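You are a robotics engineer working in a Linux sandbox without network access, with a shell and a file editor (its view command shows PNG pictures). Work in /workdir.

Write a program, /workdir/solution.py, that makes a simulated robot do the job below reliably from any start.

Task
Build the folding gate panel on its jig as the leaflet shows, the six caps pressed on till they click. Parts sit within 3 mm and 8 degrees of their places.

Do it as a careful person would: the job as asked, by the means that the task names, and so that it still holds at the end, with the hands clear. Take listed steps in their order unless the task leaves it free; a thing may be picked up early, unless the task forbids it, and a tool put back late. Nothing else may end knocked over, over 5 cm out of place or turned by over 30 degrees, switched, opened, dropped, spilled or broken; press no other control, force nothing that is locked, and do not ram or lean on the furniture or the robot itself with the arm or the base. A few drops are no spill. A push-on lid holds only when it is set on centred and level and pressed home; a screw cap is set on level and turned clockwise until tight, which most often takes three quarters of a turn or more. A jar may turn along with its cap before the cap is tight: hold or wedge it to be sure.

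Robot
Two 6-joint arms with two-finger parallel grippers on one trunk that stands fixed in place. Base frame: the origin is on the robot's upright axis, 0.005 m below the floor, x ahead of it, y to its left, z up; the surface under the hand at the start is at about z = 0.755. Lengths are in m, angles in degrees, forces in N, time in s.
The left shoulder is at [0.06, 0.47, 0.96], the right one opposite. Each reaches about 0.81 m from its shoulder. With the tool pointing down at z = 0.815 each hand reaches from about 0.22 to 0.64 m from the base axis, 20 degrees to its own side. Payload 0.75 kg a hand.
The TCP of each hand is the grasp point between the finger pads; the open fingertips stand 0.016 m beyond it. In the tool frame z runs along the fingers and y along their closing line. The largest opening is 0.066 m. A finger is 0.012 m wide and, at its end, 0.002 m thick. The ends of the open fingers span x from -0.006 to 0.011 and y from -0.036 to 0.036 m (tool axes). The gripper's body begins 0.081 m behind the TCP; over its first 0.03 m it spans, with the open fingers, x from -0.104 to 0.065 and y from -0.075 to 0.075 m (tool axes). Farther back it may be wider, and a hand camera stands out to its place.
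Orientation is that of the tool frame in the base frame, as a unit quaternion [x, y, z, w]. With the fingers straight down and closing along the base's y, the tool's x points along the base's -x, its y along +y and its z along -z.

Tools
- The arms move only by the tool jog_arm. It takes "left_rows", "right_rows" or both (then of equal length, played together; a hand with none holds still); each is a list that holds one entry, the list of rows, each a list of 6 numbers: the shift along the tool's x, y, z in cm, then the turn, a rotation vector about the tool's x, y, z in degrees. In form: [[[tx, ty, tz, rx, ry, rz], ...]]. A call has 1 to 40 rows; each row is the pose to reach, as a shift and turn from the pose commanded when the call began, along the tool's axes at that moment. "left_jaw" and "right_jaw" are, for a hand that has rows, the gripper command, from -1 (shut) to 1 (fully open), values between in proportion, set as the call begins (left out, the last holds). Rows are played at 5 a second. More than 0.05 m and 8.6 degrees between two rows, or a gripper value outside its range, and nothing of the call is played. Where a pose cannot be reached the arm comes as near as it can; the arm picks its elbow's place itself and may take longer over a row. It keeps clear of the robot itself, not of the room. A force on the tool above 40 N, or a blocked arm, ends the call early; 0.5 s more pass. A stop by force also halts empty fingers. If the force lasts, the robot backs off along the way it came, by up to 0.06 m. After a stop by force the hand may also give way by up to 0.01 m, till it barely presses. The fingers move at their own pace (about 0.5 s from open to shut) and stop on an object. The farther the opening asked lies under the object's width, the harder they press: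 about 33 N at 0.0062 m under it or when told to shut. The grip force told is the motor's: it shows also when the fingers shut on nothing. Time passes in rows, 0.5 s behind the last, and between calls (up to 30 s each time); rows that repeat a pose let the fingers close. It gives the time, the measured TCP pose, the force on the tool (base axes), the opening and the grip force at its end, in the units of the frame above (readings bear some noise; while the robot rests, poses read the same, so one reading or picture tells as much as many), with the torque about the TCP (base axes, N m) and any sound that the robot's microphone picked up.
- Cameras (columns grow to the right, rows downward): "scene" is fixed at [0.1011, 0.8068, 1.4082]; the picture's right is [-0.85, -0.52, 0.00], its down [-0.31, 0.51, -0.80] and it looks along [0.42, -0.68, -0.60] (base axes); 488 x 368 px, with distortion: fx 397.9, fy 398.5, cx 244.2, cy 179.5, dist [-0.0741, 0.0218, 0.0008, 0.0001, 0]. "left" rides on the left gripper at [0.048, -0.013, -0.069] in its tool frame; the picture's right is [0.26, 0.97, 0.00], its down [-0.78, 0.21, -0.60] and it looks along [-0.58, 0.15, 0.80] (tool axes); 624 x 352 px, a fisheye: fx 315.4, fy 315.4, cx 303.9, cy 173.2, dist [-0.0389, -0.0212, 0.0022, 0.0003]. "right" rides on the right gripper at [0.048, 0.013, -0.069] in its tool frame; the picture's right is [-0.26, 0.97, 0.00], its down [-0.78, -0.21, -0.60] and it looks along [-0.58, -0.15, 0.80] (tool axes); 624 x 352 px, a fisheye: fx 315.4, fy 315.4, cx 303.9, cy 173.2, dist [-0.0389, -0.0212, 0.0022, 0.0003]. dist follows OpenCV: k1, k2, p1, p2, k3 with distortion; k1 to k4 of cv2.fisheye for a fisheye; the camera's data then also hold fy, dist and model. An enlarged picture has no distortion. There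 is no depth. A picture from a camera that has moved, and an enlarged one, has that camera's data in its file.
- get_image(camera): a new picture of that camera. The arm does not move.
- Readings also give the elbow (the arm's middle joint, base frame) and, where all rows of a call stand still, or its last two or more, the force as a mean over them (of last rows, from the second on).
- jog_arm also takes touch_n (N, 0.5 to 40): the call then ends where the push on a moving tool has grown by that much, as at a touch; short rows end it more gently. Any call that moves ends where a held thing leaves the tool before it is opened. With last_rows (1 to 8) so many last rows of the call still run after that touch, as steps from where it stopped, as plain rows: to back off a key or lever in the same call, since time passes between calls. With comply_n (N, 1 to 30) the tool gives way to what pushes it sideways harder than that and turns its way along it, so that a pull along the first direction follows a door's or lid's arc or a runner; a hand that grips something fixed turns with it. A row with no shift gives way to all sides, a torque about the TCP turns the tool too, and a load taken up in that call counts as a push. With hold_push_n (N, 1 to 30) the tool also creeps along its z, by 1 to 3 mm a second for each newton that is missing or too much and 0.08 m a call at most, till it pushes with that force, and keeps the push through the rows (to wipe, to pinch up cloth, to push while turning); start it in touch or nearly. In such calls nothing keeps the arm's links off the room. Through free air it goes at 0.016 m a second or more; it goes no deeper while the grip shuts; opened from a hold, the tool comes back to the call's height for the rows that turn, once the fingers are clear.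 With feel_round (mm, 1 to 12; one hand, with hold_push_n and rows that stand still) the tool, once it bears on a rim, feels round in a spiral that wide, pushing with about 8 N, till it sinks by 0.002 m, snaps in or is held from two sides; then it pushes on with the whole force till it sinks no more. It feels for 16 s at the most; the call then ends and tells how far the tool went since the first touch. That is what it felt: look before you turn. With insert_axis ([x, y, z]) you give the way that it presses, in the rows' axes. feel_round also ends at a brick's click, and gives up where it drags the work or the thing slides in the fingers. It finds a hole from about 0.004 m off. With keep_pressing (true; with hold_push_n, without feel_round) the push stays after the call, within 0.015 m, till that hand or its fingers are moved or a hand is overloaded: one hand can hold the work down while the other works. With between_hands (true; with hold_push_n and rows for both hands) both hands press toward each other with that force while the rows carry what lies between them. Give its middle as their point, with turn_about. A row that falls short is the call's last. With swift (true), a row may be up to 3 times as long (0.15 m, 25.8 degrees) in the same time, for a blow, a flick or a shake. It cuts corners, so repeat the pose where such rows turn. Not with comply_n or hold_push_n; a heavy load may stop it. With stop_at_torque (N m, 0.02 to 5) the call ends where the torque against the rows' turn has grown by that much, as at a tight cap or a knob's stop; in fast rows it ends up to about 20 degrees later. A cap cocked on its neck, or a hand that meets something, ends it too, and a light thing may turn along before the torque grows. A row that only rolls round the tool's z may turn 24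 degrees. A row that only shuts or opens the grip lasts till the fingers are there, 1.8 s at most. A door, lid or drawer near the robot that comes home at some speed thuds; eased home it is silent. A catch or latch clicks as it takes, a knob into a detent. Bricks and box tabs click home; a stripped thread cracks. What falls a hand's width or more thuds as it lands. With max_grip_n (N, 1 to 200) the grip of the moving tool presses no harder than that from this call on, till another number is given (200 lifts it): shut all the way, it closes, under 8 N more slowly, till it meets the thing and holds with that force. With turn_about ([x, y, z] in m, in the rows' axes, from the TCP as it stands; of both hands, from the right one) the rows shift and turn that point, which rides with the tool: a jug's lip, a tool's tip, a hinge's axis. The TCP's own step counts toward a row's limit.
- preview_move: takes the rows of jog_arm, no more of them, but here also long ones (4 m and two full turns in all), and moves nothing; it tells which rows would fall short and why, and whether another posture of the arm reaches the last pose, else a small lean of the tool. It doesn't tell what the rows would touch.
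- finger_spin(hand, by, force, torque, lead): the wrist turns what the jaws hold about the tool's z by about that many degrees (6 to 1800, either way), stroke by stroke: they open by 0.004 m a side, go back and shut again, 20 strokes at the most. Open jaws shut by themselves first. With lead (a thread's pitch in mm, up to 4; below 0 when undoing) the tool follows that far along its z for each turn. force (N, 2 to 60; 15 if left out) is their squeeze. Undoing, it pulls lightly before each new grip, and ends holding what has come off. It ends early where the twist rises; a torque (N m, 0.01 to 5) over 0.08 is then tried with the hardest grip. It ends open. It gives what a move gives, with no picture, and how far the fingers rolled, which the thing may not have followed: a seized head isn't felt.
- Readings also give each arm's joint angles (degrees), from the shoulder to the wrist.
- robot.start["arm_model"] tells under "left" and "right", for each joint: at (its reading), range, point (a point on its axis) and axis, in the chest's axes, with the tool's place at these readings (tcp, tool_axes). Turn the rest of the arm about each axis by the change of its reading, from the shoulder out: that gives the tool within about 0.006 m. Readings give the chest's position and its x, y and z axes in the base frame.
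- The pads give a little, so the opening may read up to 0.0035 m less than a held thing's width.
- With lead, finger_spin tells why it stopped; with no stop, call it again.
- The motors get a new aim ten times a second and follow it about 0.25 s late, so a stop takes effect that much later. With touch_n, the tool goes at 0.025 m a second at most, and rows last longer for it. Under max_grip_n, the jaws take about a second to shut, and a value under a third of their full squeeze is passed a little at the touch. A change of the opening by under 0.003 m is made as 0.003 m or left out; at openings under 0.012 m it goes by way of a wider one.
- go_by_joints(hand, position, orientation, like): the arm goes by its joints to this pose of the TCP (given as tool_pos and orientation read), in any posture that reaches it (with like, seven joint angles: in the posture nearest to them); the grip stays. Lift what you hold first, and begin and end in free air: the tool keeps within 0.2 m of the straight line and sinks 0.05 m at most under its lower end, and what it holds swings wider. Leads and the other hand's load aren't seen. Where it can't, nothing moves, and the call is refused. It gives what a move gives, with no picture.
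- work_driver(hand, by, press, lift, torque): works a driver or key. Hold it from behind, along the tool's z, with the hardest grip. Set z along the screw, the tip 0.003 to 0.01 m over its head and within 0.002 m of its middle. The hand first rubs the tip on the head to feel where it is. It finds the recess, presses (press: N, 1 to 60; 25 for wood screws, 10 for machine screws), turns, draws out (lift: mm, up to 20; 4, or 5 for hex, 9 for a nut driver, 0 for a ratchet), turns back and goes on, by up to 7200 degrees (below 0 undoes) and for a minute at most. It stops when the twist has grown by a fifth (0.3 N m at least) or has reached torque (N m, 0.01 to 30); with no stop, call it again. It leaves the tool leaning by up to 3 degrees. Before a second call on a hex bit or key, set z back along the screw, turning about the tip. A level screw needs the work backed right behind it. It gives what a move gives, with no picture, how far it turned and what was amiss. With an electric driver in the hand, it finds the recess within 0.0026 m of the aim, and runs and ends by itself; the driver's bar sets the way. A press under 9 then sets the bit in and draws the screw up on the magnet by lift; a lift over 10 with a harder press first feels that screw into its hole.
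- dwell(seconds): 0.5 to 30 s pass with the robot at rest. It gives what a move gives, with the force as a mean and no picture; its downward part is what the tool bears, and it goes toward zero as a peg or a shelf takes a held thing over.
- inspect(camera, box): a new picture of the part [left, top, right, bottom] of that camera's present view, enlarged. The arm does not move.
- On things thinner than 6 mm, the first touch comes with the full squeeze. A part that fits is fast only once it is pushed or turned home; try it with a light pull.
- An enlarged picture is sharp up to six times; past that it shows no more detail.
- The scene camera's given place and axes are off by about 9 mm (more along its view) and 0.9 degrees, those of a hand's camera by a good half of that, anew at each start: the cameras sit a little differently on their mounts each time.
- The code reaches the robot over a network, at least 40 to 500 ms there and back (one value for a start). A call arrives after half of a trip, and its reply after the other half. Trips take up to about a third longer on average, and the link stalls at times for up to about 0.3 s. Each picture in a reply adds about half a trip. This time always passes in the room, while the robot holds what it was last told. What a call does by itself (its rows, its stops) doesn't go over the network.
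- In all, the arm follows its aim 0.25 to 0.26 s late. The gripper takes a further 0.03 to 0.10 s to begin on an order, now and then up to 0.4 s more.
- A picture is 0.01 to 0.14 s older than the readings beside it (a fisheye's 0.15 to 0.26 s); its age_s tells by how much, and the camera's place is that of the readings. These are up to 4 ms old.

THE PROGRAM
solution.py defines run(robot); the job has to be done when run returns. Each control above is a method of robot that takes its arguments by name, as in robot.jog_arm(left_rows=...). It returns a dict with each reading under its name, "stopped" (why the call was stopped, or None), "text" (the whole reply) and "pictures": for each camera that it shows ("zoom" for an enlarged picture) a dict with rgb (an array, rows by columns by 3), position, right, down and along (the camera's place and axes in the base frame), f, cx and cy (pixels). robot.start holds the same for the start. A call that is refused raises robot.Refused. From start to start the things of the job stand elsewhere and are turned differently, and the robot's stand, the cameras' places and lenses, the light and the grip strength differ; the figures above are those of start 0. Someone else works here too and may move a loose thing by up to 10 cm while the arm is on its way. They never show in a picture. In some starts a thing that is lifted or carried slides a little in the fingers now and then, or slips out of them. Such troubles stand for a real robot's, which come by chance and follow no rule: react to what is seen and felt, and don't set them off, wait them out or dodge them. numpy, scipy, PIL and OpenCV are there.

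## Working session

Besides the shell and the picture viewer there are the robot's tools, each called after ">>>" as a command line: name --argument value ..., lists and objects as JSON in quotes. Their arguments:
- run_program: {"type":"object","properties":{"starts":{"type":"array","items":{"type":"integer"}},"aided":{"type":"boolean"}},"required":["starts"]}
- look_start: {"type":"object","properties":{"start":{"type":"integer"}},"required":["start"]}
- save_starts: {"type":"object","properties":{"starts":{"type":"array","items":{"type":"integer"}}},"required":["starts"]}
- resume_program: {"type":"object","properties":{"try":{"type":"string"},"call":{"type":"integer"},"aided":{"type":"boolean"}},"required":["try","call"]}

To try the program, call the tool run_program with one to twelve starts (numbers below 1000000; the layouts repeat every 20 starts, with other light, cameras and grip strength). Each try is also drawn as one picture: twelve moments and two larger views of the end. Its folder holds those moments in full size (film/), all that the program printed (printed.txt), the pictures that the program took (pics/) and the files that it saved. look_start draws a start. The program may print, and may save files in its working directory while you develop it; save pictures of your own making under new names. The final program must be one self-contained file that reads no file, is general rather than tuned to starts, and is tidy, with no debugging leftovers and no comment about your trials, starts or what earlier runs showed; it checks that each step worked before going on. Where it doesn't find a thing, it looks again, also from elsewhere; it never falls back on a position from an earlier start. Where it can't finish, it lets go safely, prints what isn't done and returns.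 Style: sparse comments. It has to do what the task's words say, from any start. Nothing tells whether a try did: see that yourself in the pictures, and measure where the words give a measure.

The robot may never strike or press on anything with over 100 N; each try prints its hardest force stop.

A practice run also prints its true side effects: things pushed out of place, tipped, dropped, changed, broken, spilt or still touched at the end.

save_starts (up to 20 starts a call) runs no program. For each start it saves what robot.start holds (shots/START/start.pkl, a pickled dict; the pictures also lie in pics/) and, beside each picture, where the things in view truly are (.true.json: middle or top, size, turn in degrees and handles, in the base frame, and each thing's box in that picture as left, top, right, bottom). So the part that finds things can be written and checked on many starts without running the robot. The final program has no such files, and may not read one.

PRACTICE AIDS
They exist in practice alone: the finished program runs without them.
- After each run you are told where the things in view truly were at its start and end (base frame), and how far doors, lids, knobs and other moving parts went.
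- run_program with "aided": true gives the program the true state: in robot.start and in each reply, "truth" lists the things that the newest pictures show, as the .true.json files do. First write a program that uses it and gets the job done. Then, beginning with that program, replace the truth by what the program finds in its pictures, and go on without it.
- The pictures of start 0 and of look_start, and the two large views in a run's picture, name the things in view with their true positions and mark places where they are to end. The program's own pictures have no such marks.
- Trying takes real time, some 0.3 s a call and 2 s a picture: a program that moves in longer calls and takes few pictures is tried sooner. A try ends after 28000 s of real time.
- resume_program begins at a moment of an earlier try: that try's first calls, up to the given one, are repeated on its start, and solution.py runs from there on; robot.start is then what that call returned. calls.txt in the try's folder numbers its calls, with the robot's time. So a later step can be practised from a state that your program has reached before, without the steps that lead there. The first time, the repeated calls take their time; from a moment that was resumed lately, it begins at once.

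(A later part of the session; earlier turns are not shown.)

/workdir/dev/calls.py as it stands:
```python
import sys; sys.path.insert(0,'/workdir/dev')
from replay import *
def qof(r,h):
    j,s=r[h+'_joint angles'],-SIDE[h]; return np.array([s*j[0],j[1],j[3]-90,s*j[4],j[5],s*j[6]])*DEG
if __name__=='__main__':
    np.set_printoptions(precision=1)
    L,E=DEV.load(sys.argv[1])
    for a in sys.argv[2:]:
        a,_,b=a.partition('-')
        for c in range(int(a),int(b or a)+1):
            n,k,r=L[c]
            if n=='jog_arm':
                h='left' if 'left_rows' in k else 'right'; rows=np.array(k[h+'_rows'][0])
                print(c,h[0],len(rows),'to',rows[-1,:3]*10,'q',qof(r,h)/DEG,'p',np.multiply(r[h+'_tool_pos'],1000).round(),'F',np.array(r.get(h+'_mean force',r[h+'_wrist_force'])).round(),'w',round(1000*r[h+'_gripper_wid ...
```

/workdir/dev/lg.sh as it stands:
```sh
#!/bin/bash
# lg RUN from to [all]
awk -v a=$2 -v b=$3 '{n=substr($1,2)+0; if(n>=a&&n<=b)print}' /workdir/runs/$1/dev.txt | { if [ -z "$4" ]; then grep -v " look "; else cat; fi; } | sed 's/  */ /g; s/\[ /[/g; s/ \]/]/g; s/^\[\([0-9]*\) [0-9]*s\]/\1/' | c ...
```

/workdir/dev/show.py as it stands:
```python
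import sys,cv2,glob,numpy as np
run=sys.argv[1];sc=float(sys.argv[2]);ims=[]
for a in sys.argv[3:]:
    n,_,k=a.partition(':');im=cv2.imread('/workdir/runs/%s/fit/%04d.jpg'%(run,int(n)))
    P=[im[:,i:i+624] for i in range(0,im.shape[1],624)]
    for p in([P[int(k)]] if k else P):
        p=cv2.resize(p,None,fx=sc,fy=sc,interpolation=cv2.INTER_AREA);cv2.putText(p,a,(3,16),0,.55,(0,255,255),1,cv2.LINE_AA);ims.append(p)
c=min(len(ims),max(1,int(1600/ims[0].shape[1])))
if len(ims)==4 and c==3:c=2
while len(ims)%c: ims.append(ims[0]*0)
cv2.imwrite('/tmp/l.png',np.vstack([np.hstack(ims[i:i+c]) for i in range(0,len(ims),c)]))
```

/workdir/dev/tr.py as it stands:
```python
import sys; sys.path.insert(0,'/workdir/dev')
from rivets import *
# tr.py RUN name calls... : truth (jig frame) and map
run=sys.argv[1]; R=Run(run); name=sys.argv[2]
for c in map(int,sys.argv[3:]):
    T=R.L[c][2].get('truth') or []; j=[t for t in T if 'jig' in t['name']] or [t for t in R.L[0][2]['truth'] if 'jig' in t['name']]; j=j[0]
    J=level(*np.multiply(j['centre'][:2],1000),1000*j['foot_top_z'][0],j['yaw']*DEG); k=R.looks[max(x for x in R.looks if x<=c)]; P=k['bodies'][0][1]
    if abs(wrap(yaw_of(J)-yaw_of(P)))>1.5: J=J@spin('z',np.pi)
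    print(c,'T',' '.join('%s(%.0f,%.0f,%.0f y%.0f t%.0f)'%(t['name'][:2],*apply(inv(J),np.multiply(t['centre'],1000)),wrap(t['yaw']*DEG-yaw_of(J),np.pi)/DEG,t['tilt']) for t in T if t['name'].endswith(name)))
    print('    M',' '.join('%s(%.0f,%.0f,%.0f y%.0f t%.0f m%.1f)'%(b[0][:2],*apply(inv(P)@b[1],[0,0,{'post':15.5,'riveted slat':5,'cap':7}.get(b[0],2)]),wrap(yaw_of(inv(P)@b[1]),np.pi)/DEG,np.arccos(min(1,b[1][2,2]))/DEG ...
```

View /tmp/l.png

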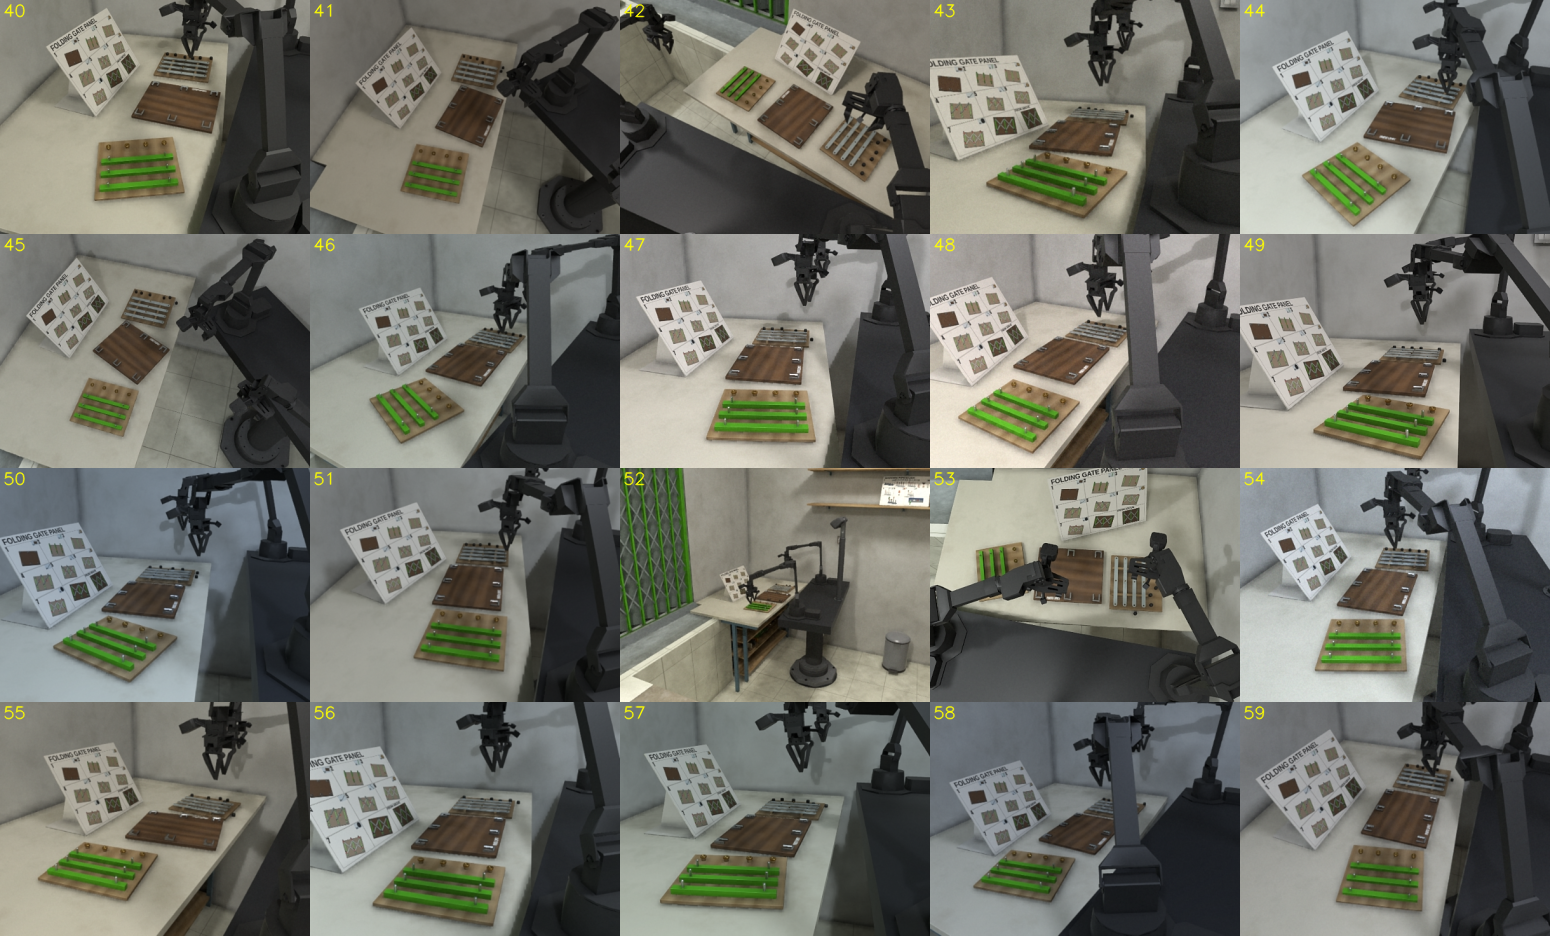

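```bash
cd /workdir
cat > dev/tb.sh <<'E'
#!/bin/bash
# tb RUN pattern nbefore [max]
dev/lg.sh $1 0 99999 | grep -v "retry\|guides" | uniq | grep -m${4:-1} -B$3 "$2" | cut -c1-${W:-105}
E
chmod +x dev/tb.sh; dev/tb.sh 024_start22 "slipped" 7; dev/tb.sh 024_start35 "TROUBLE the fing\|cannot reach" 6 3
```

```text
557 PLAN spacer right tilt 45 off 2 cost 3.4 
562 part 0.98 0.93/65 w 50 [-0.06 0.19 0. 0. 0. -0.]
565 part 0.91 0.80/91 w 28 [0.15 0.04 0. 0. 0. -0.]
567 TAKE miss [-0.04 0.52 0.34] push 0.58
571 load 0.95 0.85/64 w 15 [-0.16 0.74 -1.86 -0.19 0.01 0.]
573 STOPPED stopped in row 5 (right hand): the held thing left the tool; the commanded pose is now the me
573 SOUND heard thud
574 TROUBLE the spacer slipped out
177 DOWN 3.4 [1.25 0.75 0.71] push 0.95
182 part 1.00 0.98/81 w 50 [0.91 1.06 0. 0. 0. -0.]
182 PLAN spacer right tilt 40 off 2 cost 2.38 
187 part 1.00 0.97/67 w 50 [-0.26 -0.05 0. 0. 0. -0.]
190 part 0.99 0.95/96 w 28 [0.02 -0.19 0. 0. 0. -0.]
194 TAKE miss [2.57 2.54 5.28] push 5.13
195 TROUBLE the fingers missed the spacer
--
230 PLAN spacer right tilt 40 off 2 cost 2.44 
236 part 1.00 0.97/64 w 50 [-0.29 -0.22 0. 0. 0. -0.]
239 part 0.99 0.96/94 w 28 [0.03 0.34 0. 0. 0. -0.]
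244 TAKE miss [-1.06 -0.23 0.6] push -0.83
248 load 1.00 0.97/69 w 15 [0.12 2.32 1.4 0.06 -0.32 0.]
252 load 0.95 0.88/68 w 15 [0.21 0.55 0.65 24.7 -0.35 -0.25]
252 TROUBLE the right arm cannot reach there
--
260 DOWN -0.5 [1.02 1.48 2.2] push 2.18
265 part 0.99 0.96/74 w 50 [1.12 1.09 0. 0. 0. -0.]
265 PLAN spacer right tilt 40 off 2 cost 3.37 
270 part 0.98 0.93/65 w 50 [0.01 0.19 0. 0. 0. -0.]
273 part 0.89 0.78/90 w 28 [-0.13 0.05 0. 0. 0. -0.]
279 TAKE miss [1.39 -0.82 0.35] push 0.43
280 TROUBLE the fingers missed the spacer
```

```bash
cd /workdir && python dev/calls.py 024_start35 191-195 249-250 274-280; python dev/calls.py 024_start22 572-573; python dev/tr.py 024_start35 spacer 190 195 273 280 | cut -c1-150; grep -h "PLAN spacer" runs/024_start35/dev.txt | cut -c1-110|head -8; python dev/show.py 024_start35 0.5 190:1 248:1 252:1 273:1
```

```text
191 r 4 to [ 2.7  2.1 -5.2] q [ 44.   49.  -11.9  49.6  32.1  97.8] p [434.   3. 774.] F [-3. -2. -2.] w 28 ['nudge']
192 r 6 to [-15.4  -6.5  12.9] q [ 44.2  49.5 -11.8  51.6  31.3  96.1] p [433.   6. 770.] F [1. 1. 9.] w 28 []
193 r 3 to [-1.5  2.4  1.6] q [ 44.2  49.6 -11.8  51.6  31.3  96.1] p [433.   6. 770.] F [-4. -3. 11.] w 28 ['nudge']
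194 r 3 to [-0.9  1.4  2. ] q [ 44.1  49.8 -12.2  51.6  31.3  96.6] p [435.   7. 770.] F [-10.  -8.  16.] w 28 ['nudge']
195 r 4 to [ 0. -0.  0.] q [ 43.9  49.8 -12.2  52.3  31.3  96.4] p [436.   7. 771.] F [-9. -7. 17.] w 0 []
249 r 5 to [ 26.9  -0.2 -27.4] q [  59.7   38.9   -6.2  -49.6   37.5 -103.2] p [431. -18. 842.] F [-0. -1. -7.] w 15 []
250 r 9 to [106.5 131.6 121.7] q [  36.9   51.7  -31.3  -23.1   32.5 -149.6] p [626. -97. 843.] F [-12.  -9.   3.] w 15 []
274 r 6 to [-8.1 -8.1  7.2] q [28.6 46.7 -5.1 55.2 39.4 78.6] p [ 494. -115.  766.] F [3. 1. 4.] w 28 []
275 r 4 to [ 1.5  6.3 -1.4] q [28.5 47.2 -6.  54.4 39.9 79.7] p [ 496. -115.  765.] F [-12.  -6.   6.] w 28 ['nudge']
276 r 4 to [-7.1 -1.4 -0.3] q [28.1 47.2 -5.9 54.8 39.8 78.5] p [ 498. -118.  765.] F [5. 3. 4.] w 28 ['nudge']
277 r 4 to [7.4 0.6 0.4] q [28.1 47.2 -6.  54.4 39.9 79.5] p [ 498. -118.  765.] F [-3. -2.  4.] w 28 ['nudge']
278 r 5 to [-0.8 -2.6  0.7] q [28.2 47.  -5.6 54.6 39.4 79.6] p [ 497. -118.  765.] F [-0. -0.  3.] w 28 ['glide']
279 r 3 to [1.8 0.4 0.9] q [28.3 47.  -5.7 54.4 39.4 79.9] p [ 497. -118.  765.] F [-7. -4.  5.] w 28 ['nudge']
280 r 4 to [0. 0. 0.] q [28.4 47.  -5.7 54.  39.4 80.6] p [ 497. -117.  765.] F [-5. -3.  4.] w 0 []
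572 r 6 to [ 32.3   3.7 -28.7] q [29.9 22.6 23.6 74.  34.8 69.2] p [ 412. -142.  858.] F [ 0.  1. -7.] w 15 []
573 r 14 to [ 73.9 175.7 102. ] q [31.6 23.6  7.1 55.8 32.  96.1] p [ 480. -108.  920.] F [ 3.  1. -0.] w 0 []
190 T br(-63,67,16 y81 t0) br(103,242,22 y89 t0) br(162,242,22 y89 t0) br(223,240,22 y89 t0)
    M sp(104,241,22 y-15 t0 m0.0) sp(164,240,22 y-15 t0 m0.0) sp(-62,67,17 y0 t0 m1.0) sp(223,239,22 y-15 t0 m0.0)
195 T br(-63,67,16 y81 t0) br(103,242,22 y89 t0) br(162,242,22 y89 t0) br(223,240,22 y89 t0)
    M sp(104,241,22 y-15 t0 m0.0) sp(164,240,22 y-15 t0 m0.0) sp(-62,67,17 y0 t0 m1.0) sp(223,239,22 y-15 t0 m0.0)
273 T br(-63,67,16 y81 t0) br(-30,-66,16 y-90 t0) br(162,242,22 y89 t0) br(223,240,22 y89 t0)
    M sp(-30,-65,17 y0 t0 m0.9) sp(164,240,22 y-15 t0 m0.0) sp(223,239,22 y-15 t0 m0.0) sp(-62,68,16 y-15 t0 m1.0)
280 T br(-63,67,16 y81 t0) br(-23,-43,16 y83 t0) br(162,242,22 y89 t0) br(223,240,22 y89 t0)
    M sp(-30,-65,17 y0 t0 m0.9) sp(164,240,22 y-15 t0 m0.0) sp(223,239,22 y-15 t0 m0.0) sp(-62,68,16 y-15 t0 m1.0)
[156 309s] PLAN spacer left tilt 27 off 2 cost 5.8 rest [-62.5   66.67  14.5   -0.  ]
[182 352s] PLAN spacer right tilt 40 off 2 cost 2.38 
[204 403s] PLAN spacer left tilt 27 off 2 cost 5.86 rest [-62.5   33.33  14.5   -0.  ]
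[230 446s] PLAN spacer right tilt 40 off 2 cost 2.44 
[265 512s] PLAN spacer right tilt 40 off 2 cost 3.37 
[288 560s] PLAN spacer left tilt 27 off 2 cost 0.48 
[320 613s] PLAN spacer left tilt 40 off 2 cost 6.04 rest [-62.5 100.   14.5  -0. ]
[345 655s] PLAN spacer right tilt 40 off 2 cost 2.33 
```

View /tmp/l.png

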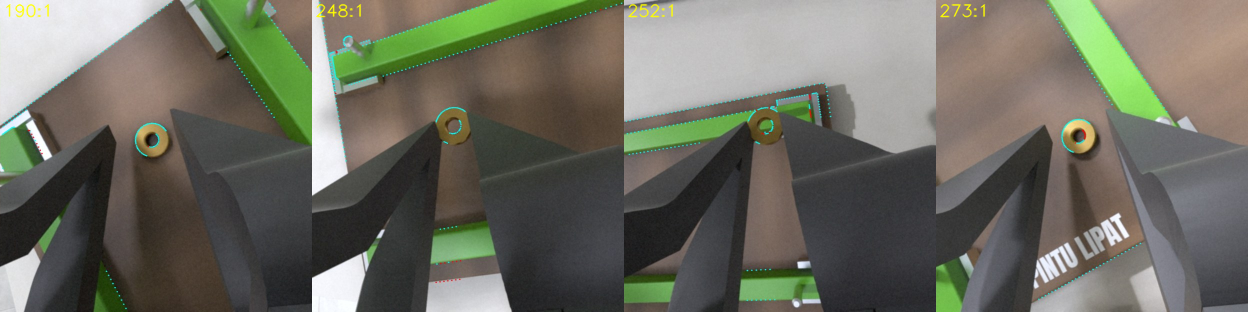

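```bash
cd /workdir; wc -l src/*.py; cat src/a_geo.py; cat src/c_arm.py
```

```text
  291 src/a_geo.py
  238 src/b_vis.py
  296 src/c_arm.py
  424 src/d_map.py
  180 src/e_plan.py
  345 src/f_task.py
 1774 total
"""Builds the folding gate panel on its jig. Lengths are in mm and angles in radians."""
import itertools

import cv2
import numpy as np
from numpy.linalg import inv, norm
from scipy.spatial import ConvexHull
from scipy.spatial.transform import Rotation

DEG = np.pi / 180


class Trouble(Exception):
    """A step did not work out."""


# ---------------------------------------------------------------- frames

def shift(x=0.0, y=0.0, z=0.0):
    p = np.stack(np.broadcast_arrays(x, y, z), -1)
    T = np.tile(np.eye(4), p.shape[:-1] + (1, 1))
    T[..., :3, 3] = p
    return T


def spin(axis, angle):
    i, j = {'x': (1, 2), 'y': (2, 0), 'z': (0, 1)}[axis]
    T = np.tile(np.eye(4), np.shape(angle) + (1, 1))
    T[..., i, i] = T[..., j, j] = np.cos(angle)
    T[..., j, i] = np.sin(angle)
    T[..., i, j] = -T[..., j, i]
    return T


def level(x, y, z, yaw=0.0):
    return shift(x, y, z) @ spin('z', yaw)


def raised(pose, height):
    return shift(z=height) @ pose


def yaw_of(T):
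    return np.arctan2(T[..., 1, 0], T[..., 0, 0])


def twist(v):
    T = shift(*v[:3])
    T[:3, :3] = Rotation.from_rotvec(v[3:]).as_matrix()
    return T


def untwist(T):
    return np.concatenate([T[..., :3, 3], Rotation.from_matrix(T[..., :3, :3]).as_rotvec()], -1)


def apply(T, points):
    points = np.asarray(points, float)
    moved = points @ np.swapaxes(T[..., :3, :3], -1, -2)
    return moved + (T[..., :3, 3] if points.ndim == 1 else T[..., None, :3, 3])


def wrap(angle, period=2 * np.pi):
    return (angle + period / 2) % period - period / 2


# ---------------------------------------------------------------- kinematics

SIDE = {'left': 1, 'right': -1}
SHOULDER = {hand: np.array([60.0, 470.0 * side, 960.0]) for hand, side in SIDE.items()}
UPPER_ARM, FOREARM = np.array([59.55, 0.0, 300.0]), 300.0
WRIST = 199.7
FLANGE = spin('y', 90 * DEG) @ shift(z=WRIST)
JOINT_MIN = np.array([-100, -100, -53, -171, 12, -171]) * DEG
JOINT_MAX = np.array([100, 67, 84, 171, 122, 171]) * DEG


def forward(hand, q):
    return (shift(*SHOULDER[hand]) @ spin('z', q[..., 0]) @ spin('y', q[..., 1]) @ shift(*UPPER_ARM)
            @ spin('y', q[..., 2]) @ shift(FOREARM) @ spin('x', q[..., 3]) @ spin('y', q[..., 4])
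            @ spin('x', q[..., 5]) @ FLANGE)


def backward(hand, T):
    """Joint angles for tool poses, NaN where out of reach."""
    wrist = T @ inv(FLANGE)
    x, y, z = np.moveaxis(wrist[..., :3, 3] - SHOULDER[hand], -1, 0)
    out, upper = np.hypot(x, y), norm(UPPER_ARM)
    span = np.hypot(out, z)
    with np.errstate(invalid='ignore'):
        rise = np.arctan2(z, out) + np.arccos((upper ** 2 + span ** 2 - FOREARM ** 2) / (2 * upper * span))
    waist, shoulder = np.arctan2(y, x), np.arctan2(UPPER_ARM[2], UPPER_ARM[0]) - rise
    pitch = -np.arctan2(z - upper * np.sin(rise), out - upper * np.cos(rise))
    M = spin('y', -pitch) @ spin('z', -waist) @ wrist
    return np.stack([waist, shoulder, pitch - shoulder, np.arctan2(M[..., 1, 0], -M[..., 2, 0]),
                     np.arccos(np.clip(M[..., 0, 0], -1, 1)), np.arctan2(M[..., 0, 1], M[..., 0, 2])], -1)


def joint_room(hand, q):
    """How far the joints are from their ends and, counted as an angle, the hand from the robot's body."""
    corners = apply(forward(hand, q), [[0, 0, 16], [-115, 0, -110], [65, 0, -90], [0, -75, -100], [0, 75, -100]])
    clear = np.minimum(norm((corners - SHOULDER[hand])[..., :2], axis=-1) - 100,
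                       (corners * [1, SIDE[hand], 1] - [205, 640, 860]).max(-1))
    return np.nan_to_num(np.concatenate([q - JOINT_MIN, JOINT_MAX - q, clear / 200], -1), nan=-1.0).min(-1)


def jacobian(function, x, step=1e-5):
    """Motion of a pose in its own axes for each variable."""
    back = inv(function(x))
    return np.stack([untwist(back @ function(x + d)) / step for d in np.eye(len(x)) * step], -1)


# ---------------------------------------------------------------- shapes

TABLE, WALNUT, PLY, GREEN, STEEL, ZINC, BRASS, BLACK, UNSEEN = range(9)
COLOURS = np.array([[150, 150, 150], [66, 53, 44], [110, 94, 74], [64, 129, 33], [88, 93, 98],
                    [112, 122, 131], [82, 64, 27], [29, 30, 33], [0, 0, 0]], float)
GLARING = np.array([[150, 150, 150], [84, 69, 58], [128, 111, 89], [130, 185, 100], [170, 172, 178],
                    [142, 152, 161], [215, 185, 110], [48, 49, 54], [0, 0, 0]], float)
DECK, NEST_TOP, TRAY = 14.5, 21.0, 10.5
PITCH, PIN_Y, PIN_TOP, HOLE_Y = 125.0, 85.0, 31.0, 105.4
POST_TOP, LAYER, CAP_TOP, SNAP = 14.0, 4.0, 14.0, 2.3


class Solid:
    """A convex solid with optional upright holes."""

    def __init__(self, points, stuff, holes=(), traced=True):
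        self.points, self.stuff, self.holes = np.array(points, float), stuff, holes
        self.traced = traced and stuff != UNSEEN
        hull = ConvexHull(self.points)
        self.planes, face = np.unique(hull.equations.round(5) + 0.0, axis=0, return_inverse=True)
        self.edges = np.array([[*np.delete(hull.simplices[a], k), face[a], face[b]] for a in range(len(face))
                               for k, b in enumerate(hull.neighbors[a]) if face[a] < face[b]])
        low, high = self.points.min(0), self.points.max(0)
        self.middle, self.radius = (low + high) / 2, norm(high - low) / 2
        self.rims = np.zeros((0, 2), int)
        for (x, y, r), z in itertools.product(holes, (low[2], high[2])):
            index = len(self.points) + np.arange(24)
            self.rims = np.r_[self.rims, np.c_[index, np.roll(index, 1)]]
            self.points = np.r_[self.points, turned([(r, z)], x, y)]

    def hit(self, eye, rays):
        depth, middle = np.full(len(rays), np.inf), self.middle - eye
        near = np.flatnonzero((rays @ middle) ** 2 > middle @ middle - self.radius ** 2)
        if len(near):
            rays = rays[near]
            slope = rays @ self.planes[:, :3].T + 1e-12
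            t = -(self.planes[:, :3] @ eye + self.planes[:, 3]) / slope
            enter, leave = np.where(slope < 0, t, 0).max(1), np.where(slope > 0, t, 1e4).min(1)
            solid = enter < leave
            for x, y, r in self.holes:
                solid &= np.maximum(*[norm(eye[:2] + rays[:, :2] * t[:, None] - [x, y], axis=1)
                                      for t in (enter, leave)]) > r
            depth[near[solid]] = enter[solid]
        return depth

    def outline(self, eye):
        facing = self.planes[:, :3] @ eye + self.planes[:, 3] > 0
        ends = np.r_[self.edges[facing[self.edges[:, 2]] != facing[self.edges[:, 3]], :2], self.rims]
        return self.points[ends[:, 0]], self.points[ends[:, 1]]


def turned(profile, x=0.0, y=0.0):
    return [[x + r * np.cos(a), y + r * np.sin(a), z] for r, z in profile for a in np.arange(24) * 15 * DEG]


def block(x0, x1, y0, y1, z0, z1, bevel=0.0):
    corners = itertools.product(((x0, 1), (x1, -1)), ((y0, 1), (y1, -1)), ((z0, 1), (z1, -1)))
    return [np.array(c)[:, 0] + bevel * np.array(c)[:, 1] * keep for c in corners for keep in 1 - np.eye(3)]


def jig_solids():
    """The deck and its nests, whose inner faces mirror the posts."""
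    solids = [Solid(block(-150, 150, -125, 125, 0, DECK, 2.4), WALNUT)]
    for x, end, (a, b, stuff) in itertools.product((-PITCH, 0, PITCH), (-1, 1), ((1.8, 6.0, STEEL), (0, 1.8, UNSEEN))):
        wall = ((a, DECK), (b, DECK), (b, NEST_TOP), (a, min(NEST_TOP, 18.2 + 2 * a)))
        solids.append(Solid([[x + side * (9 + b), end * (111 + d), z] for side in (-1, 1) for d, z in wall], stuff))
        solids += [Solid([[x + side * (9 + d), end * y, z] for y in (85, 111) for d, z in wall], stuff)
                   for side in (-1, 1)]
    return solids


def slat_solid(*holes):
    rim = [(8, 0), (8, LAYER)]
    return Solid(turned(rim, y=-HOLE_Y) + turned(rim, y=HOLE_Y), ZINC, [(0, y, 3.64) for y in holes])


SHAPES = {
    'jig': jig_solids(),
    'post tray': [Solid(block(-109.6, 109.6, -125, 125, 0, TRAY, 1), PLY)]
    + [Solid(turned([(6, TRAY), (6, 20)], 75, y), PLY, traced=False) for y in (-90, -30, 30, 90)],
    'slat tray': [Solid(block(-115, 115, -125, 125, 0, TRAY, 1), PLY)]
    + [Solid(block(-108, 48, y - 5, y + 5, TRAY, 20.5), PLY, traced=False) for y in (-60, 60)],
    'post': [Solid(block(-7.9, 7.9, -109.5, 109.5, 0, POST_TOP, 0.8), GREEN)]
    + [Solid(turned([(3, POST_TOP), (3, PIN_TOP - 1.3), (1.7, PIN_TOP)], y=y), STEEL) for y in (-PIN_Y, PIN_Y)],
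    'riveted slat': [slat_solid(-HOLE_Y, HOLE_Y), Solid(turned([(2.9, LAYER), (2.9, 8.7), (1.75, 10)]), BRASS)],
    'plain slat': [slat_solid(-HOLE_Y, 0, HOLE_Y)],
    'spacer': [Solid(turned([(7.8, 0), (8.2, 0.4), (8.2, 3.6), (7.8, LAYER)]), BRASS, [(0, 0, 3.6)])],
    'cap': [Solid(turned([(7.65, 0), (7.65, 10.7), (5.7, CAP_TOP)]), BLACK)],
}

# Sections of a finger: z, least and most x, inner and outer y beyond half the opening.
FINGER = np.array([[16, -1.85, 8.1, -0.15, 1.6], [-12, -11.7, 13.5, 2.5, 14], [-39, -21.5, 20.5, 5, 26],
                   [-52, -28, 29.5, 6.1, 30], [-81, -28, 29.5, 8, 30]])
TIPS = np.array([[3.0, 0, 15]])
PALM = [block(-38, 30, -75, 75, -130, -81), block(30, 65, -30, 30, -110, -73),
        [[x, y, z] for y in (-22, 22) for x, z in ((-38, -88), (-104, -99), (-115, -122), (-38, -150))],
        block(-35, 35, -35, 35, -230, -130)]


def finger_piece(sections, side, opening, grow=0.0):
    return [[x, side * (opening / 2 + y), z + grow] for z, x0, x1, y0, y1 in sections
            for x in (x0 - grow, x1 + grow) for y in (y0 - grow / 3, y1 + grow)]


def hand_solids(opening, traced=False):
    solids = [Solid(points, UNSEEN) for points in (PALM[0], PALM[2])]
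    for side in (-1, 1):
        solids.append(Solid(finger_piece(FINGER[:2], side, opening), BLACK) if traced else
                      Solid(finger_piece(FINGER[:2], side, opening, 0.8), UNSEEN))
        solids += [Solid(finger_piece(sections, side, opening, 1.5), UNSEEN)
                   for sections in (FINGER[1:3], FINGER[2:])]
    return solids


def family(kind):
    return kind.split()[-1]


def is_bar(kind):
    return family(kind) in ('post', 'slat')


def headings(kind):
    return spin('z', np.arange(0, 360, 180 if is_bar(kind) else 30) * DEG)


def on_its_side(kind):
    """The ways in which a part may lie that has fallen over."""
    poses = headings(kind) @ shift(z=7.8) @ spin('y', 90 * DEG) @ shift(z=-7.0)
    return poses if kind in ('post', 'cap') else poses[:0]


class Body:
    """A thing in the map. The columns of `doubt` are the motions, in its own axes, that a picture may correct."""

    def __init__(self, kind, pose, solids=None):
        self.kind, self.pose, self.solids = kind, pose, solids or SHAPES[kind]
        self.doubt = np.zeros((6, 0))
        self.rides = False
        self.slot = None
        self.failures = self.moves = 0
        self.edges, self.match, self.detail = 0, 0.0, 0.0

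    @property
    def place(self):
        return self.pose[:3, 3]

    @property
    def middle(self):
        return apply(self.pose, self.solids[0].middle)

    @property
    def toppled(self):
        return self.pose[2, 2] < 0.7

    @property
    def quality(self):
        return (self.match + self.detail) / 2

    @property
    def astray(self):
        return self.edges > 150 and self.match < 0.3

    def loosen(self, across, upward=0.0):
        """Allows for a thing to lie elsewhere on its support."""
        turn = 0.01 if self.solids[0].radius > 20 else 0.08 * self.toppled
        doubt = np.zeros((6, 5))
        doubt[:3, :3] = self.pose[:3, :3].T * [across, across, upward]
        doubt[3, 3], doubt[3:, 4] = turn * upward, turn * across * self.pose[2, :3]
        self.doubt = doubt[:, doubt.any(0)]
        return self

    def slacken(self, tool, slip):
        """Allows for a held part to have slid, or swung about the fingertips."""
        seen = inv(self.pose) @ tool
        turns = seen[:3, :3] * ([0.004, 0.02, 0.004] if is_bar(self.kind) else [0.002, 0.01, 0.002])
        swings = np.cross(apply(seen, TIPS[0]), turns.T).T
        self.doubt = slip * np.block([[seen[:3, :3] * [0.9, 0.6, 0.6], swings], [0 * turns, turns]])
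        return self


# ---------------------------------------------------------------- arms

class Calibration:
    """Learns from the looks how the true tool poses follow from the joint readings."""

    # The map's place, then for each arm: joint offsets, sag, the shoulder's place and the tool's pose.
    SPREAD = np.r_[15, 15, 12, 2 * DEG, np.tile(np.r_[np.array([2.5, 2.5, 2.5, 4, 2.5, 2.5]) * DEG, [0.6 * DEG] * 4,
                                                       [2.0] * 6, [0.6 * DEG] * 3], 2)]
    NOISE = np.r_[[1.5] * 3, [0.3 * DEG] * 3]

    def __init__(self):
        self.values, self.covariance = np.zeros(len(self.SPREAD)), np.eye(len(self.SPREAD))
        self.looks = {hand: [] for hand in SIDE}

    def terms(self, hand, values=None):
        v = self.SPREAD * (self.values if values is None else values)
        own = v[4:].reshape(2, -1)[list(SIDE).index(hand)]
        base = level(*(v[:3] + own[10:13] + [450, 0, 0]), v[3]) @ shift(-450.0)

        def bend(q):
            pitch = q[..., 1] + q[..., 2]
            load = [0 * pitch, 0.6 * (np.sin(q[..., 1] + 0.2) + np.cos(pitch)), np.cos(pitch),
                    np.sin(q[..., 3]) * np.sin(q[..., 4]) * np.cos(pitch),
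                    np.cos(pitch + q[..., 4] * np.cos(q[..., 3])), 0 * pitch]
            return own[:6] + np.stack(load, -1) * np.r_[0, own[6:10], 0]
        return base, bend, twist(own[13:])

    def tool(self, hand, q, values=None):
        base, bend, tip = self.terms(hand, values)
        return base @ forward(hand, q + bend(q)) @ tip

    def joints(self, hand, tool):
        base, bend, tip = self.terms(hand)
        q = backward(hand, inv(base) @ tool @ inv(tip))
        return q - bend(q - bend(q - bend(q)))

    def learn(self, hand, q, tool, trust=1.0):
        looks = [look for look in self.looks[hand] if abs(look[0] - q).max() > 3 * DEG]
        self.looks[hand] = looks + [(q, tool, trust)]
        data = {h: [np.array(c) for c in zip(*looks)] for h, looks in self.looks.items() if looks}

        def misses(values):
            return np.concatenate([untwist(inv(tools) @ self.tool(h, qs, values)) * trusts[:, None] / self.NOISE
                                   for h, (qs, tools, trusts) in data.items()]).ravel()
        for robust in (0, 0, 1):
            miss = misses(self.values)
            J = np.stack([misses(self.values + d) - miss for d in np.eye(len(self.values)) * 1e-4], -1) / 1e-4
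            weight = 1 / (1 + robust * (miss / 2.5) ** 2)
            self.covariance = inv(np.eye(len(self.values)) + J.T @ (J * weight[:, None]))
            self.values = self.values - self.covariance @ (self.values + J.T @ (weight * miss))


class Friction:
    """A soft joint only follows its command once its torque reaches a limit. This learns the limits."""

    STIFFNESS = np.array([1.3, 3.0, 2.6, 0.55, 1.3, 0.6]) / DEG
    SAG = np.array([0, 0.9, 0.35, 0, 0, 0]) * DEG

    def __init__(self):
        self.levels = np.array([[-0.25, -1.6, -1.0, -0.09, -0.29, -0.04], [0.25, 3.2, 1.3, 0.1, 0.29, 0.04]])
        self.counts = np.full((2, 6), 0.5)

    @staticmethod
    def load(q):
        return np.r_[1, 0.62 + 0.5 * np.sin(q[1] + 0.2), 1, 1, 1, 1]

    def limits(self, q):
        """The torques at which the joints slide forward, and back."""
        return self.levels * self.load(q)

    def command(self, q, torque):
        return q - self.SAG * self.load(q) - torque / self.STIFFNESS

    def observe(self, q, torque, moved):
        level = torque / self.load(q)
        slid = np.array([moved > 0.15 * DEG, moved < -0.15 * DEG]) & (moved * (level - self.levels.mean(0)) < 0)
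        self.counts = np.minimum(self.counts + slid, 6)
        self.levels += slid * (level - self.levels) / self.counts


class Arm:
    def __init__(self, robot, hand, calibration):
        self.robot, self.hand, self.calibration = robot, hand, calibration
        self.correction = np.eye(4)
        self.friction = Friction()
        self.white = self.seen_at = self.held = self.hold = None
        self.clicked, self.width = False, 0.0
        self.read(robot.start)
        self.jaw = self.opening
        picture = robot.get_image(camera=hand)['pictures'][hand]
        camera = shift(*np.multiply(picture['position'], 1000))
        camera[:3, :3] = Rotation.from_matrix(np.c_[picture['right'], picture['down'], picture['along']]).as_matrix()
        self.mount = inv(forward(hand, self.q)) @ camera

    def read(self, reply):
        """Merges the joint and pose readings, which are both rounded, and works out the joint torques."""
        j, s = reply[self.hand + '_joint angles'], -SIDE[self.hand]
        q = np.array([s * j[0], j[1], j[3] - 90, s * j[4], j[5], s * j[6]]) * DEG
        pose = shift(*np.multiply(reply[self.hand + '_tool_pos'], 1000))
        pose[:3, :3] = Rotation.from_quat(reply[self.hand + '_orientation']).as_matrix()
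        weight = np.r_[[10.0] * 3, [1400.0] * 3]
        A = np.r_[jacobian(lambda x: forward(self.hand, x), q) * weight[:, None], 2000 * np.eye(6)]
        b = np.r_[untwist(inv(forward(self.hand, q)) @ pose) * weight, np.zeros(6)]
        self.q = q + np.linalg.lstsq(A, b, rcond=None)[0]
        force = reply.get(self.hand + '_mean force', reply[self.hand + '_wrist_force'])
        self.torque = self.torque_of([0, 0, -WRIST], force, reply[self.hand + '_ft_torque']) * [1, 1, 1, 1, 1, 0]
        self.opening = 1000 * reply[self.hand + '_gripper_width']
        self.reply = reply
        self.clicked |= any(sound in str(reply.get('heard')) for sound in ('snap', 'click'))

    def torque_of(self, point, force, moment=(0, 0, 0)):
        """The joint torques for a load at a point of the tool."""
        axes = forward(self.hand, self.q)[:3, :3]
        J = jacobian(lambda x: forward(self.hand, x) @ shift(*point), self.q)
        return np.r_[force @ axes / 1000, moment @ axes] @ J

    @property
    def holding(self):
        return self.held and self.opening > self.width / 2

    @property
    def command(self):
        return self.friction.command(self.q, self.torque)

    @property
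    def play(self):
        """How far each command may go forward, and back, before the joint follows."""
        play = (self.torque - self.friction.limits(self.q)) / Friction.STIFFNESS
        return np.array([np.maximum(play[0], 0), np.minimum(play[1], 0)])

    @property
    def push(self):
        """How hard the tool bears down, in N."""
        return ((self.torque - self.friction.limits(self.q)[0])[1] / self.torque_of([0, 0, 0], [0, 0, 1])[1])

    def pose(self, q=None):
        return self.correction @ self.calibration.tool(self.hand, self.q if q is None else q)

    def joints(self, tool):
        return self.calibration.joints(self.hand, inv(self.correction) @ tool)

    def room(self, tool):
        return joint_room(self.hand, self.joints(tool))

    def camera_doubt(self):
        """A square root of the covariance of the camera's pose."""
        known = self.calibration
        J = jacobian(lambda v: known.tool(self.hand, self.q, v) @ self.mount, known.values, 1e-4)
        moved = 1.0 if self.seen_at is None else np.clip(abs(self.q - self.seen_at).max() / (25 * DEG), 0.3, 1)
        return moved * np.linalg.cholesky(J @ known.covariance @ J.T + np.diag(known.NOISE ** 2))

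    def found_at(self, camera, trust):
        tool = camera @ inv(self.mount)
        self.calibration.learn(self.hand, self.q, tool, trust)
        self.correction, self.seen_at = tool @ inv(self.calibration.tool(self.hand, self.q)), self.q

    def views(self, *boxes):
        pictures = [self.robot.inspect(camera=self.hand, box=box)['pictures']['zoom'] for box in boxes]
        if self.white is None:
            self.white = white_of(pictures[-1]['rgb'])
        return [View(picture, self.white) for picture in pictures]

    def jog(self, aims, free=True, origin=None):
        """Plays commanded poses as rows. The last is repeated, for a steady force reading."""
        origin = forward(self.hand, self.command if origin is None else origin)
        rows = (untwist(inv(origin) @ aims) * np.r_[[0.1] * 3, [1 / DEG] * 3]).round(5).tolist()
        before = self.q
        try:
            self.read(self.robot.jog_arm(**{self.hand + '_rows': [rows + rows[-1:] * 2],
                                            self.hand + '_jaw': float(np.clip(self.jaw / 33 - 1, -1, 1))}))
        except self.robot.Refused as refusal:
            raise Trouble(f'the {self.hand} arm refused: {refusal}')
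        stopped = self.reply['stopped']
        if stopped:
            self.read(self.robot.dwell(seconds=1.0))
        if self.held and not self.holding:
            raise Trouble(f'the {self.held.kind} slipped out')
        if stopped:
            raise Trouble(stopped.split(';')[0])
        if free:
            self.friction.observe(self.q, self.torque, self.q - before)

    def swing(self, stops):
        """Goes through free air by the joints."""
        ends = [self.friction.command(b, np.where(b > a, *self.friction.limits(b)))
                for a, b in zip([self.q, *stops], stops)]
        commands = []
        for a, b in zip([self.command, *ends], ends):
            poses = forward(self.hand, np.linspace(a, b, 21))
            steps = untwist(inv(poses[:-1]) @ poses[1:]).reshape(-1, 2, 3)
            count = np.ceil(20 * (norm(steps, axis=2) / [35, 7 * DEG]).max() + 0.01)
            commands += list(np.linspace(a, b, int(count) + 1)[1:])
        for part in np.array_split(commands, np.ceil(len(commands) / 38)):
            self.jog(forward(self.hand, part))
            if abs(self.command - part[-1]).max() > 8 * DEG:
                raise Trouble(f'the {self.hand} arm cannot get there')

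    def glide(self, goal, step=20.0, poised=False):
        """Moves the tool in a straight line, taking up the play of each joint first; if poised, also for going down."""
        start = self.pose()
        way = untwist(inv(start) @ goal)
        count = int(np.clip(np.ceil(max(norm(way[:3]) / step, norm(way[3:]) / (4 * DEG))), 1, 30))
        path = self.joints(np.array([start @ twist(way * k / count) for k in range(count + 1)]))
        room = joint_room(self.hand, path)
        if room[1:].min() < min(-4 * DEG, max(room[0], -20 * DEG) - 2 * DEG):
            raise Trouble(f'the {self.hand} arm cannot reach there')
        torque, states = np.clip(self.torque, *self.friction.limits(self.q)), []
        for a, b in zip(path, path[1:]):
            torque = np.where(abs(b - a) < 0.03 * DEG, torque, np.where(b > a, *self.friction.limits(b)))
            states += [(b, torque)] if states else [(a, torque), (b, torque)]
        if poised:
            states.append((b, np.r_[torque[0], min(torque[1], 0.8 * self.friction.limits(b)[0, 1]), torque[2:]]))
        commands = np.array([self.friction.command(*state) for state in states])
        easing = np.linspace(self.command, commands[0], 2 + int(abs(self.command - commands[0]).max() / (2 * DEG)))
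        self.jog(forward(self.hand, np.r_[easing[1:-1], commands]))

    def press(self, point):
        """Loads the joints so that a touching point of the tool bears straight down, ever harder till a click."""
        first = command = self.command
        start, force = apply(self.pose(), point), np.zeros(3)
        for _ in range(20):
            load = np.r_[-0.3 * force[:2], min(3.0, 0.6 * (40 - norm(force)))]
            step = -self.torque_of(point, load) / Friction.STIFFNESS
            self.jog(forward(self.hand, command + [[0.5], [1.0]] * step), False, command)
            command, force = command + step, np.array(self.reply[self.hand + '_mean force'])
            moved = apply(self.pose(), point) - start
            DEV.say('  PRESS', moved, force)  # DEV
            if self.clicked or norm(force) > 37.5 or norm(moved[:2]) > 4.5 or moved[2] < -7:
                break
        self.jog(forward(self.hand, np.linspace(command, first, 7)[1:]), False, command)

    def misses(self, goal, points):
        return apply(self.pose(), points) - apply(goal, points)

    def best_shift(self, goal, points, upward=0.4):
        """The shift of the command that brings some tool points nearest to their goal, and how near."""
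        weight = np.array([1, 1, upward]) / np.sqrt(len(points))
        miss = (self.misses(goal, points) * weight).ravel()
        moved = apply(self.pose(self.q + 1e-5 * np.eye(6)), points) - apply(self.pose(), points)
        slopes = (moved * weight).reshape(6, -1) / 1e-5
        turns = inv(jacobian(lambda x: forward(self.hand, x), self.command))[:, :3]
        per_joint = inv(turns[:3])
        wanted = -np.linalg.lstsq(slopes.T @ turns @ per_joint, miss, rcond=None)[0]
        play = self.play

        def cost(changes, plays):
            change = (changes @ (turns @ per_joint).T)[:, None]
            taken_up = np.clip(change, plays[:, 1], plays[:, 0])
            unready = 50 * (plays[:, 0, 1] - taken_up[..., 1])
            return (((miss + (change - taken_up) @ slopes) ** 2).sum(-1) + unready ** 2).mean(-1)
        lattice = np.stack(np.meshgrid(*[np.linspace(-1, 1, 41)] * 3), -1).reshape(-1, 3)
        changes = wanted + play[:, :3].mean(0) + lattice * (0.9 * np.ptp(play[:, :3], axis=0) + 0.1 * DEG)
        plain = cost(changes, play[None])
        few = np.argsort(plain)[:3000]
        errors = np.random.default_rng(0).normal(0, 0.05 * DEG, (8, 1, 6))
        total = plain[few] + cost(changes[few], play + np.r_[errors, -errors]) + 0.1 * norm(changes[few] / DEG, axis=1)
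        best = few[total.argmin()]
        return per_joint @ changes[best], np.sqrt(plain[best])

    def nudge(self, by, free=True):
        shifts = np.linspace(0, by, 2 + int(norm(by) / 6))[1:]
        self.jog(forward(self.hand, self.command) @ shift(*shifts.T), free)

    def settle(self, goal, points, within, height=1.5, tries=10):
        """Corrects till the points are that near their goal. Plain shifts are more exact than moves that turn."""
        nudges = 0
        for _ in range(tries):
            miss = self.misses(goal, points)
            DEV.event('settle', miss=miss)  # DEV
            if self.push > 4:
                break
            if (norm(miss[:, :2], axis=1).max() < within and abs(miss[:, 2].mean()) < height
                    and np.ptp(miss[:, 2]) < 2 * height):
                return True
            by, left = self.best_shift(goal, points, min(0.4, within / height))
            if left < 0.9 * within and nudges < 3:
                DEV.event('nudge', left=left)  # DEV
                self.nudge(by)
                nudges += 1
            else:
                DEV.event('glide')  # DEV
                self.glide(raised(goal, 0.5 * height), poised=True)
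                nudges = 0
            within *= 1.04
        return False

    def set_jaw(self, opening, rows=1):
        self.jaw = opening
        self.jog(forward(self.hand, np.tile(self.command, (rows, 1))), free=False)


def tool_pose(x, y, z, heading, tilt):
    """A tool pose with the camera's side toward `heading` and the fingers leaning that way by `tilt`."""
    return level(x, y, z, heading) @ spin('x', np.pi) @ spin('y', tilt)
```

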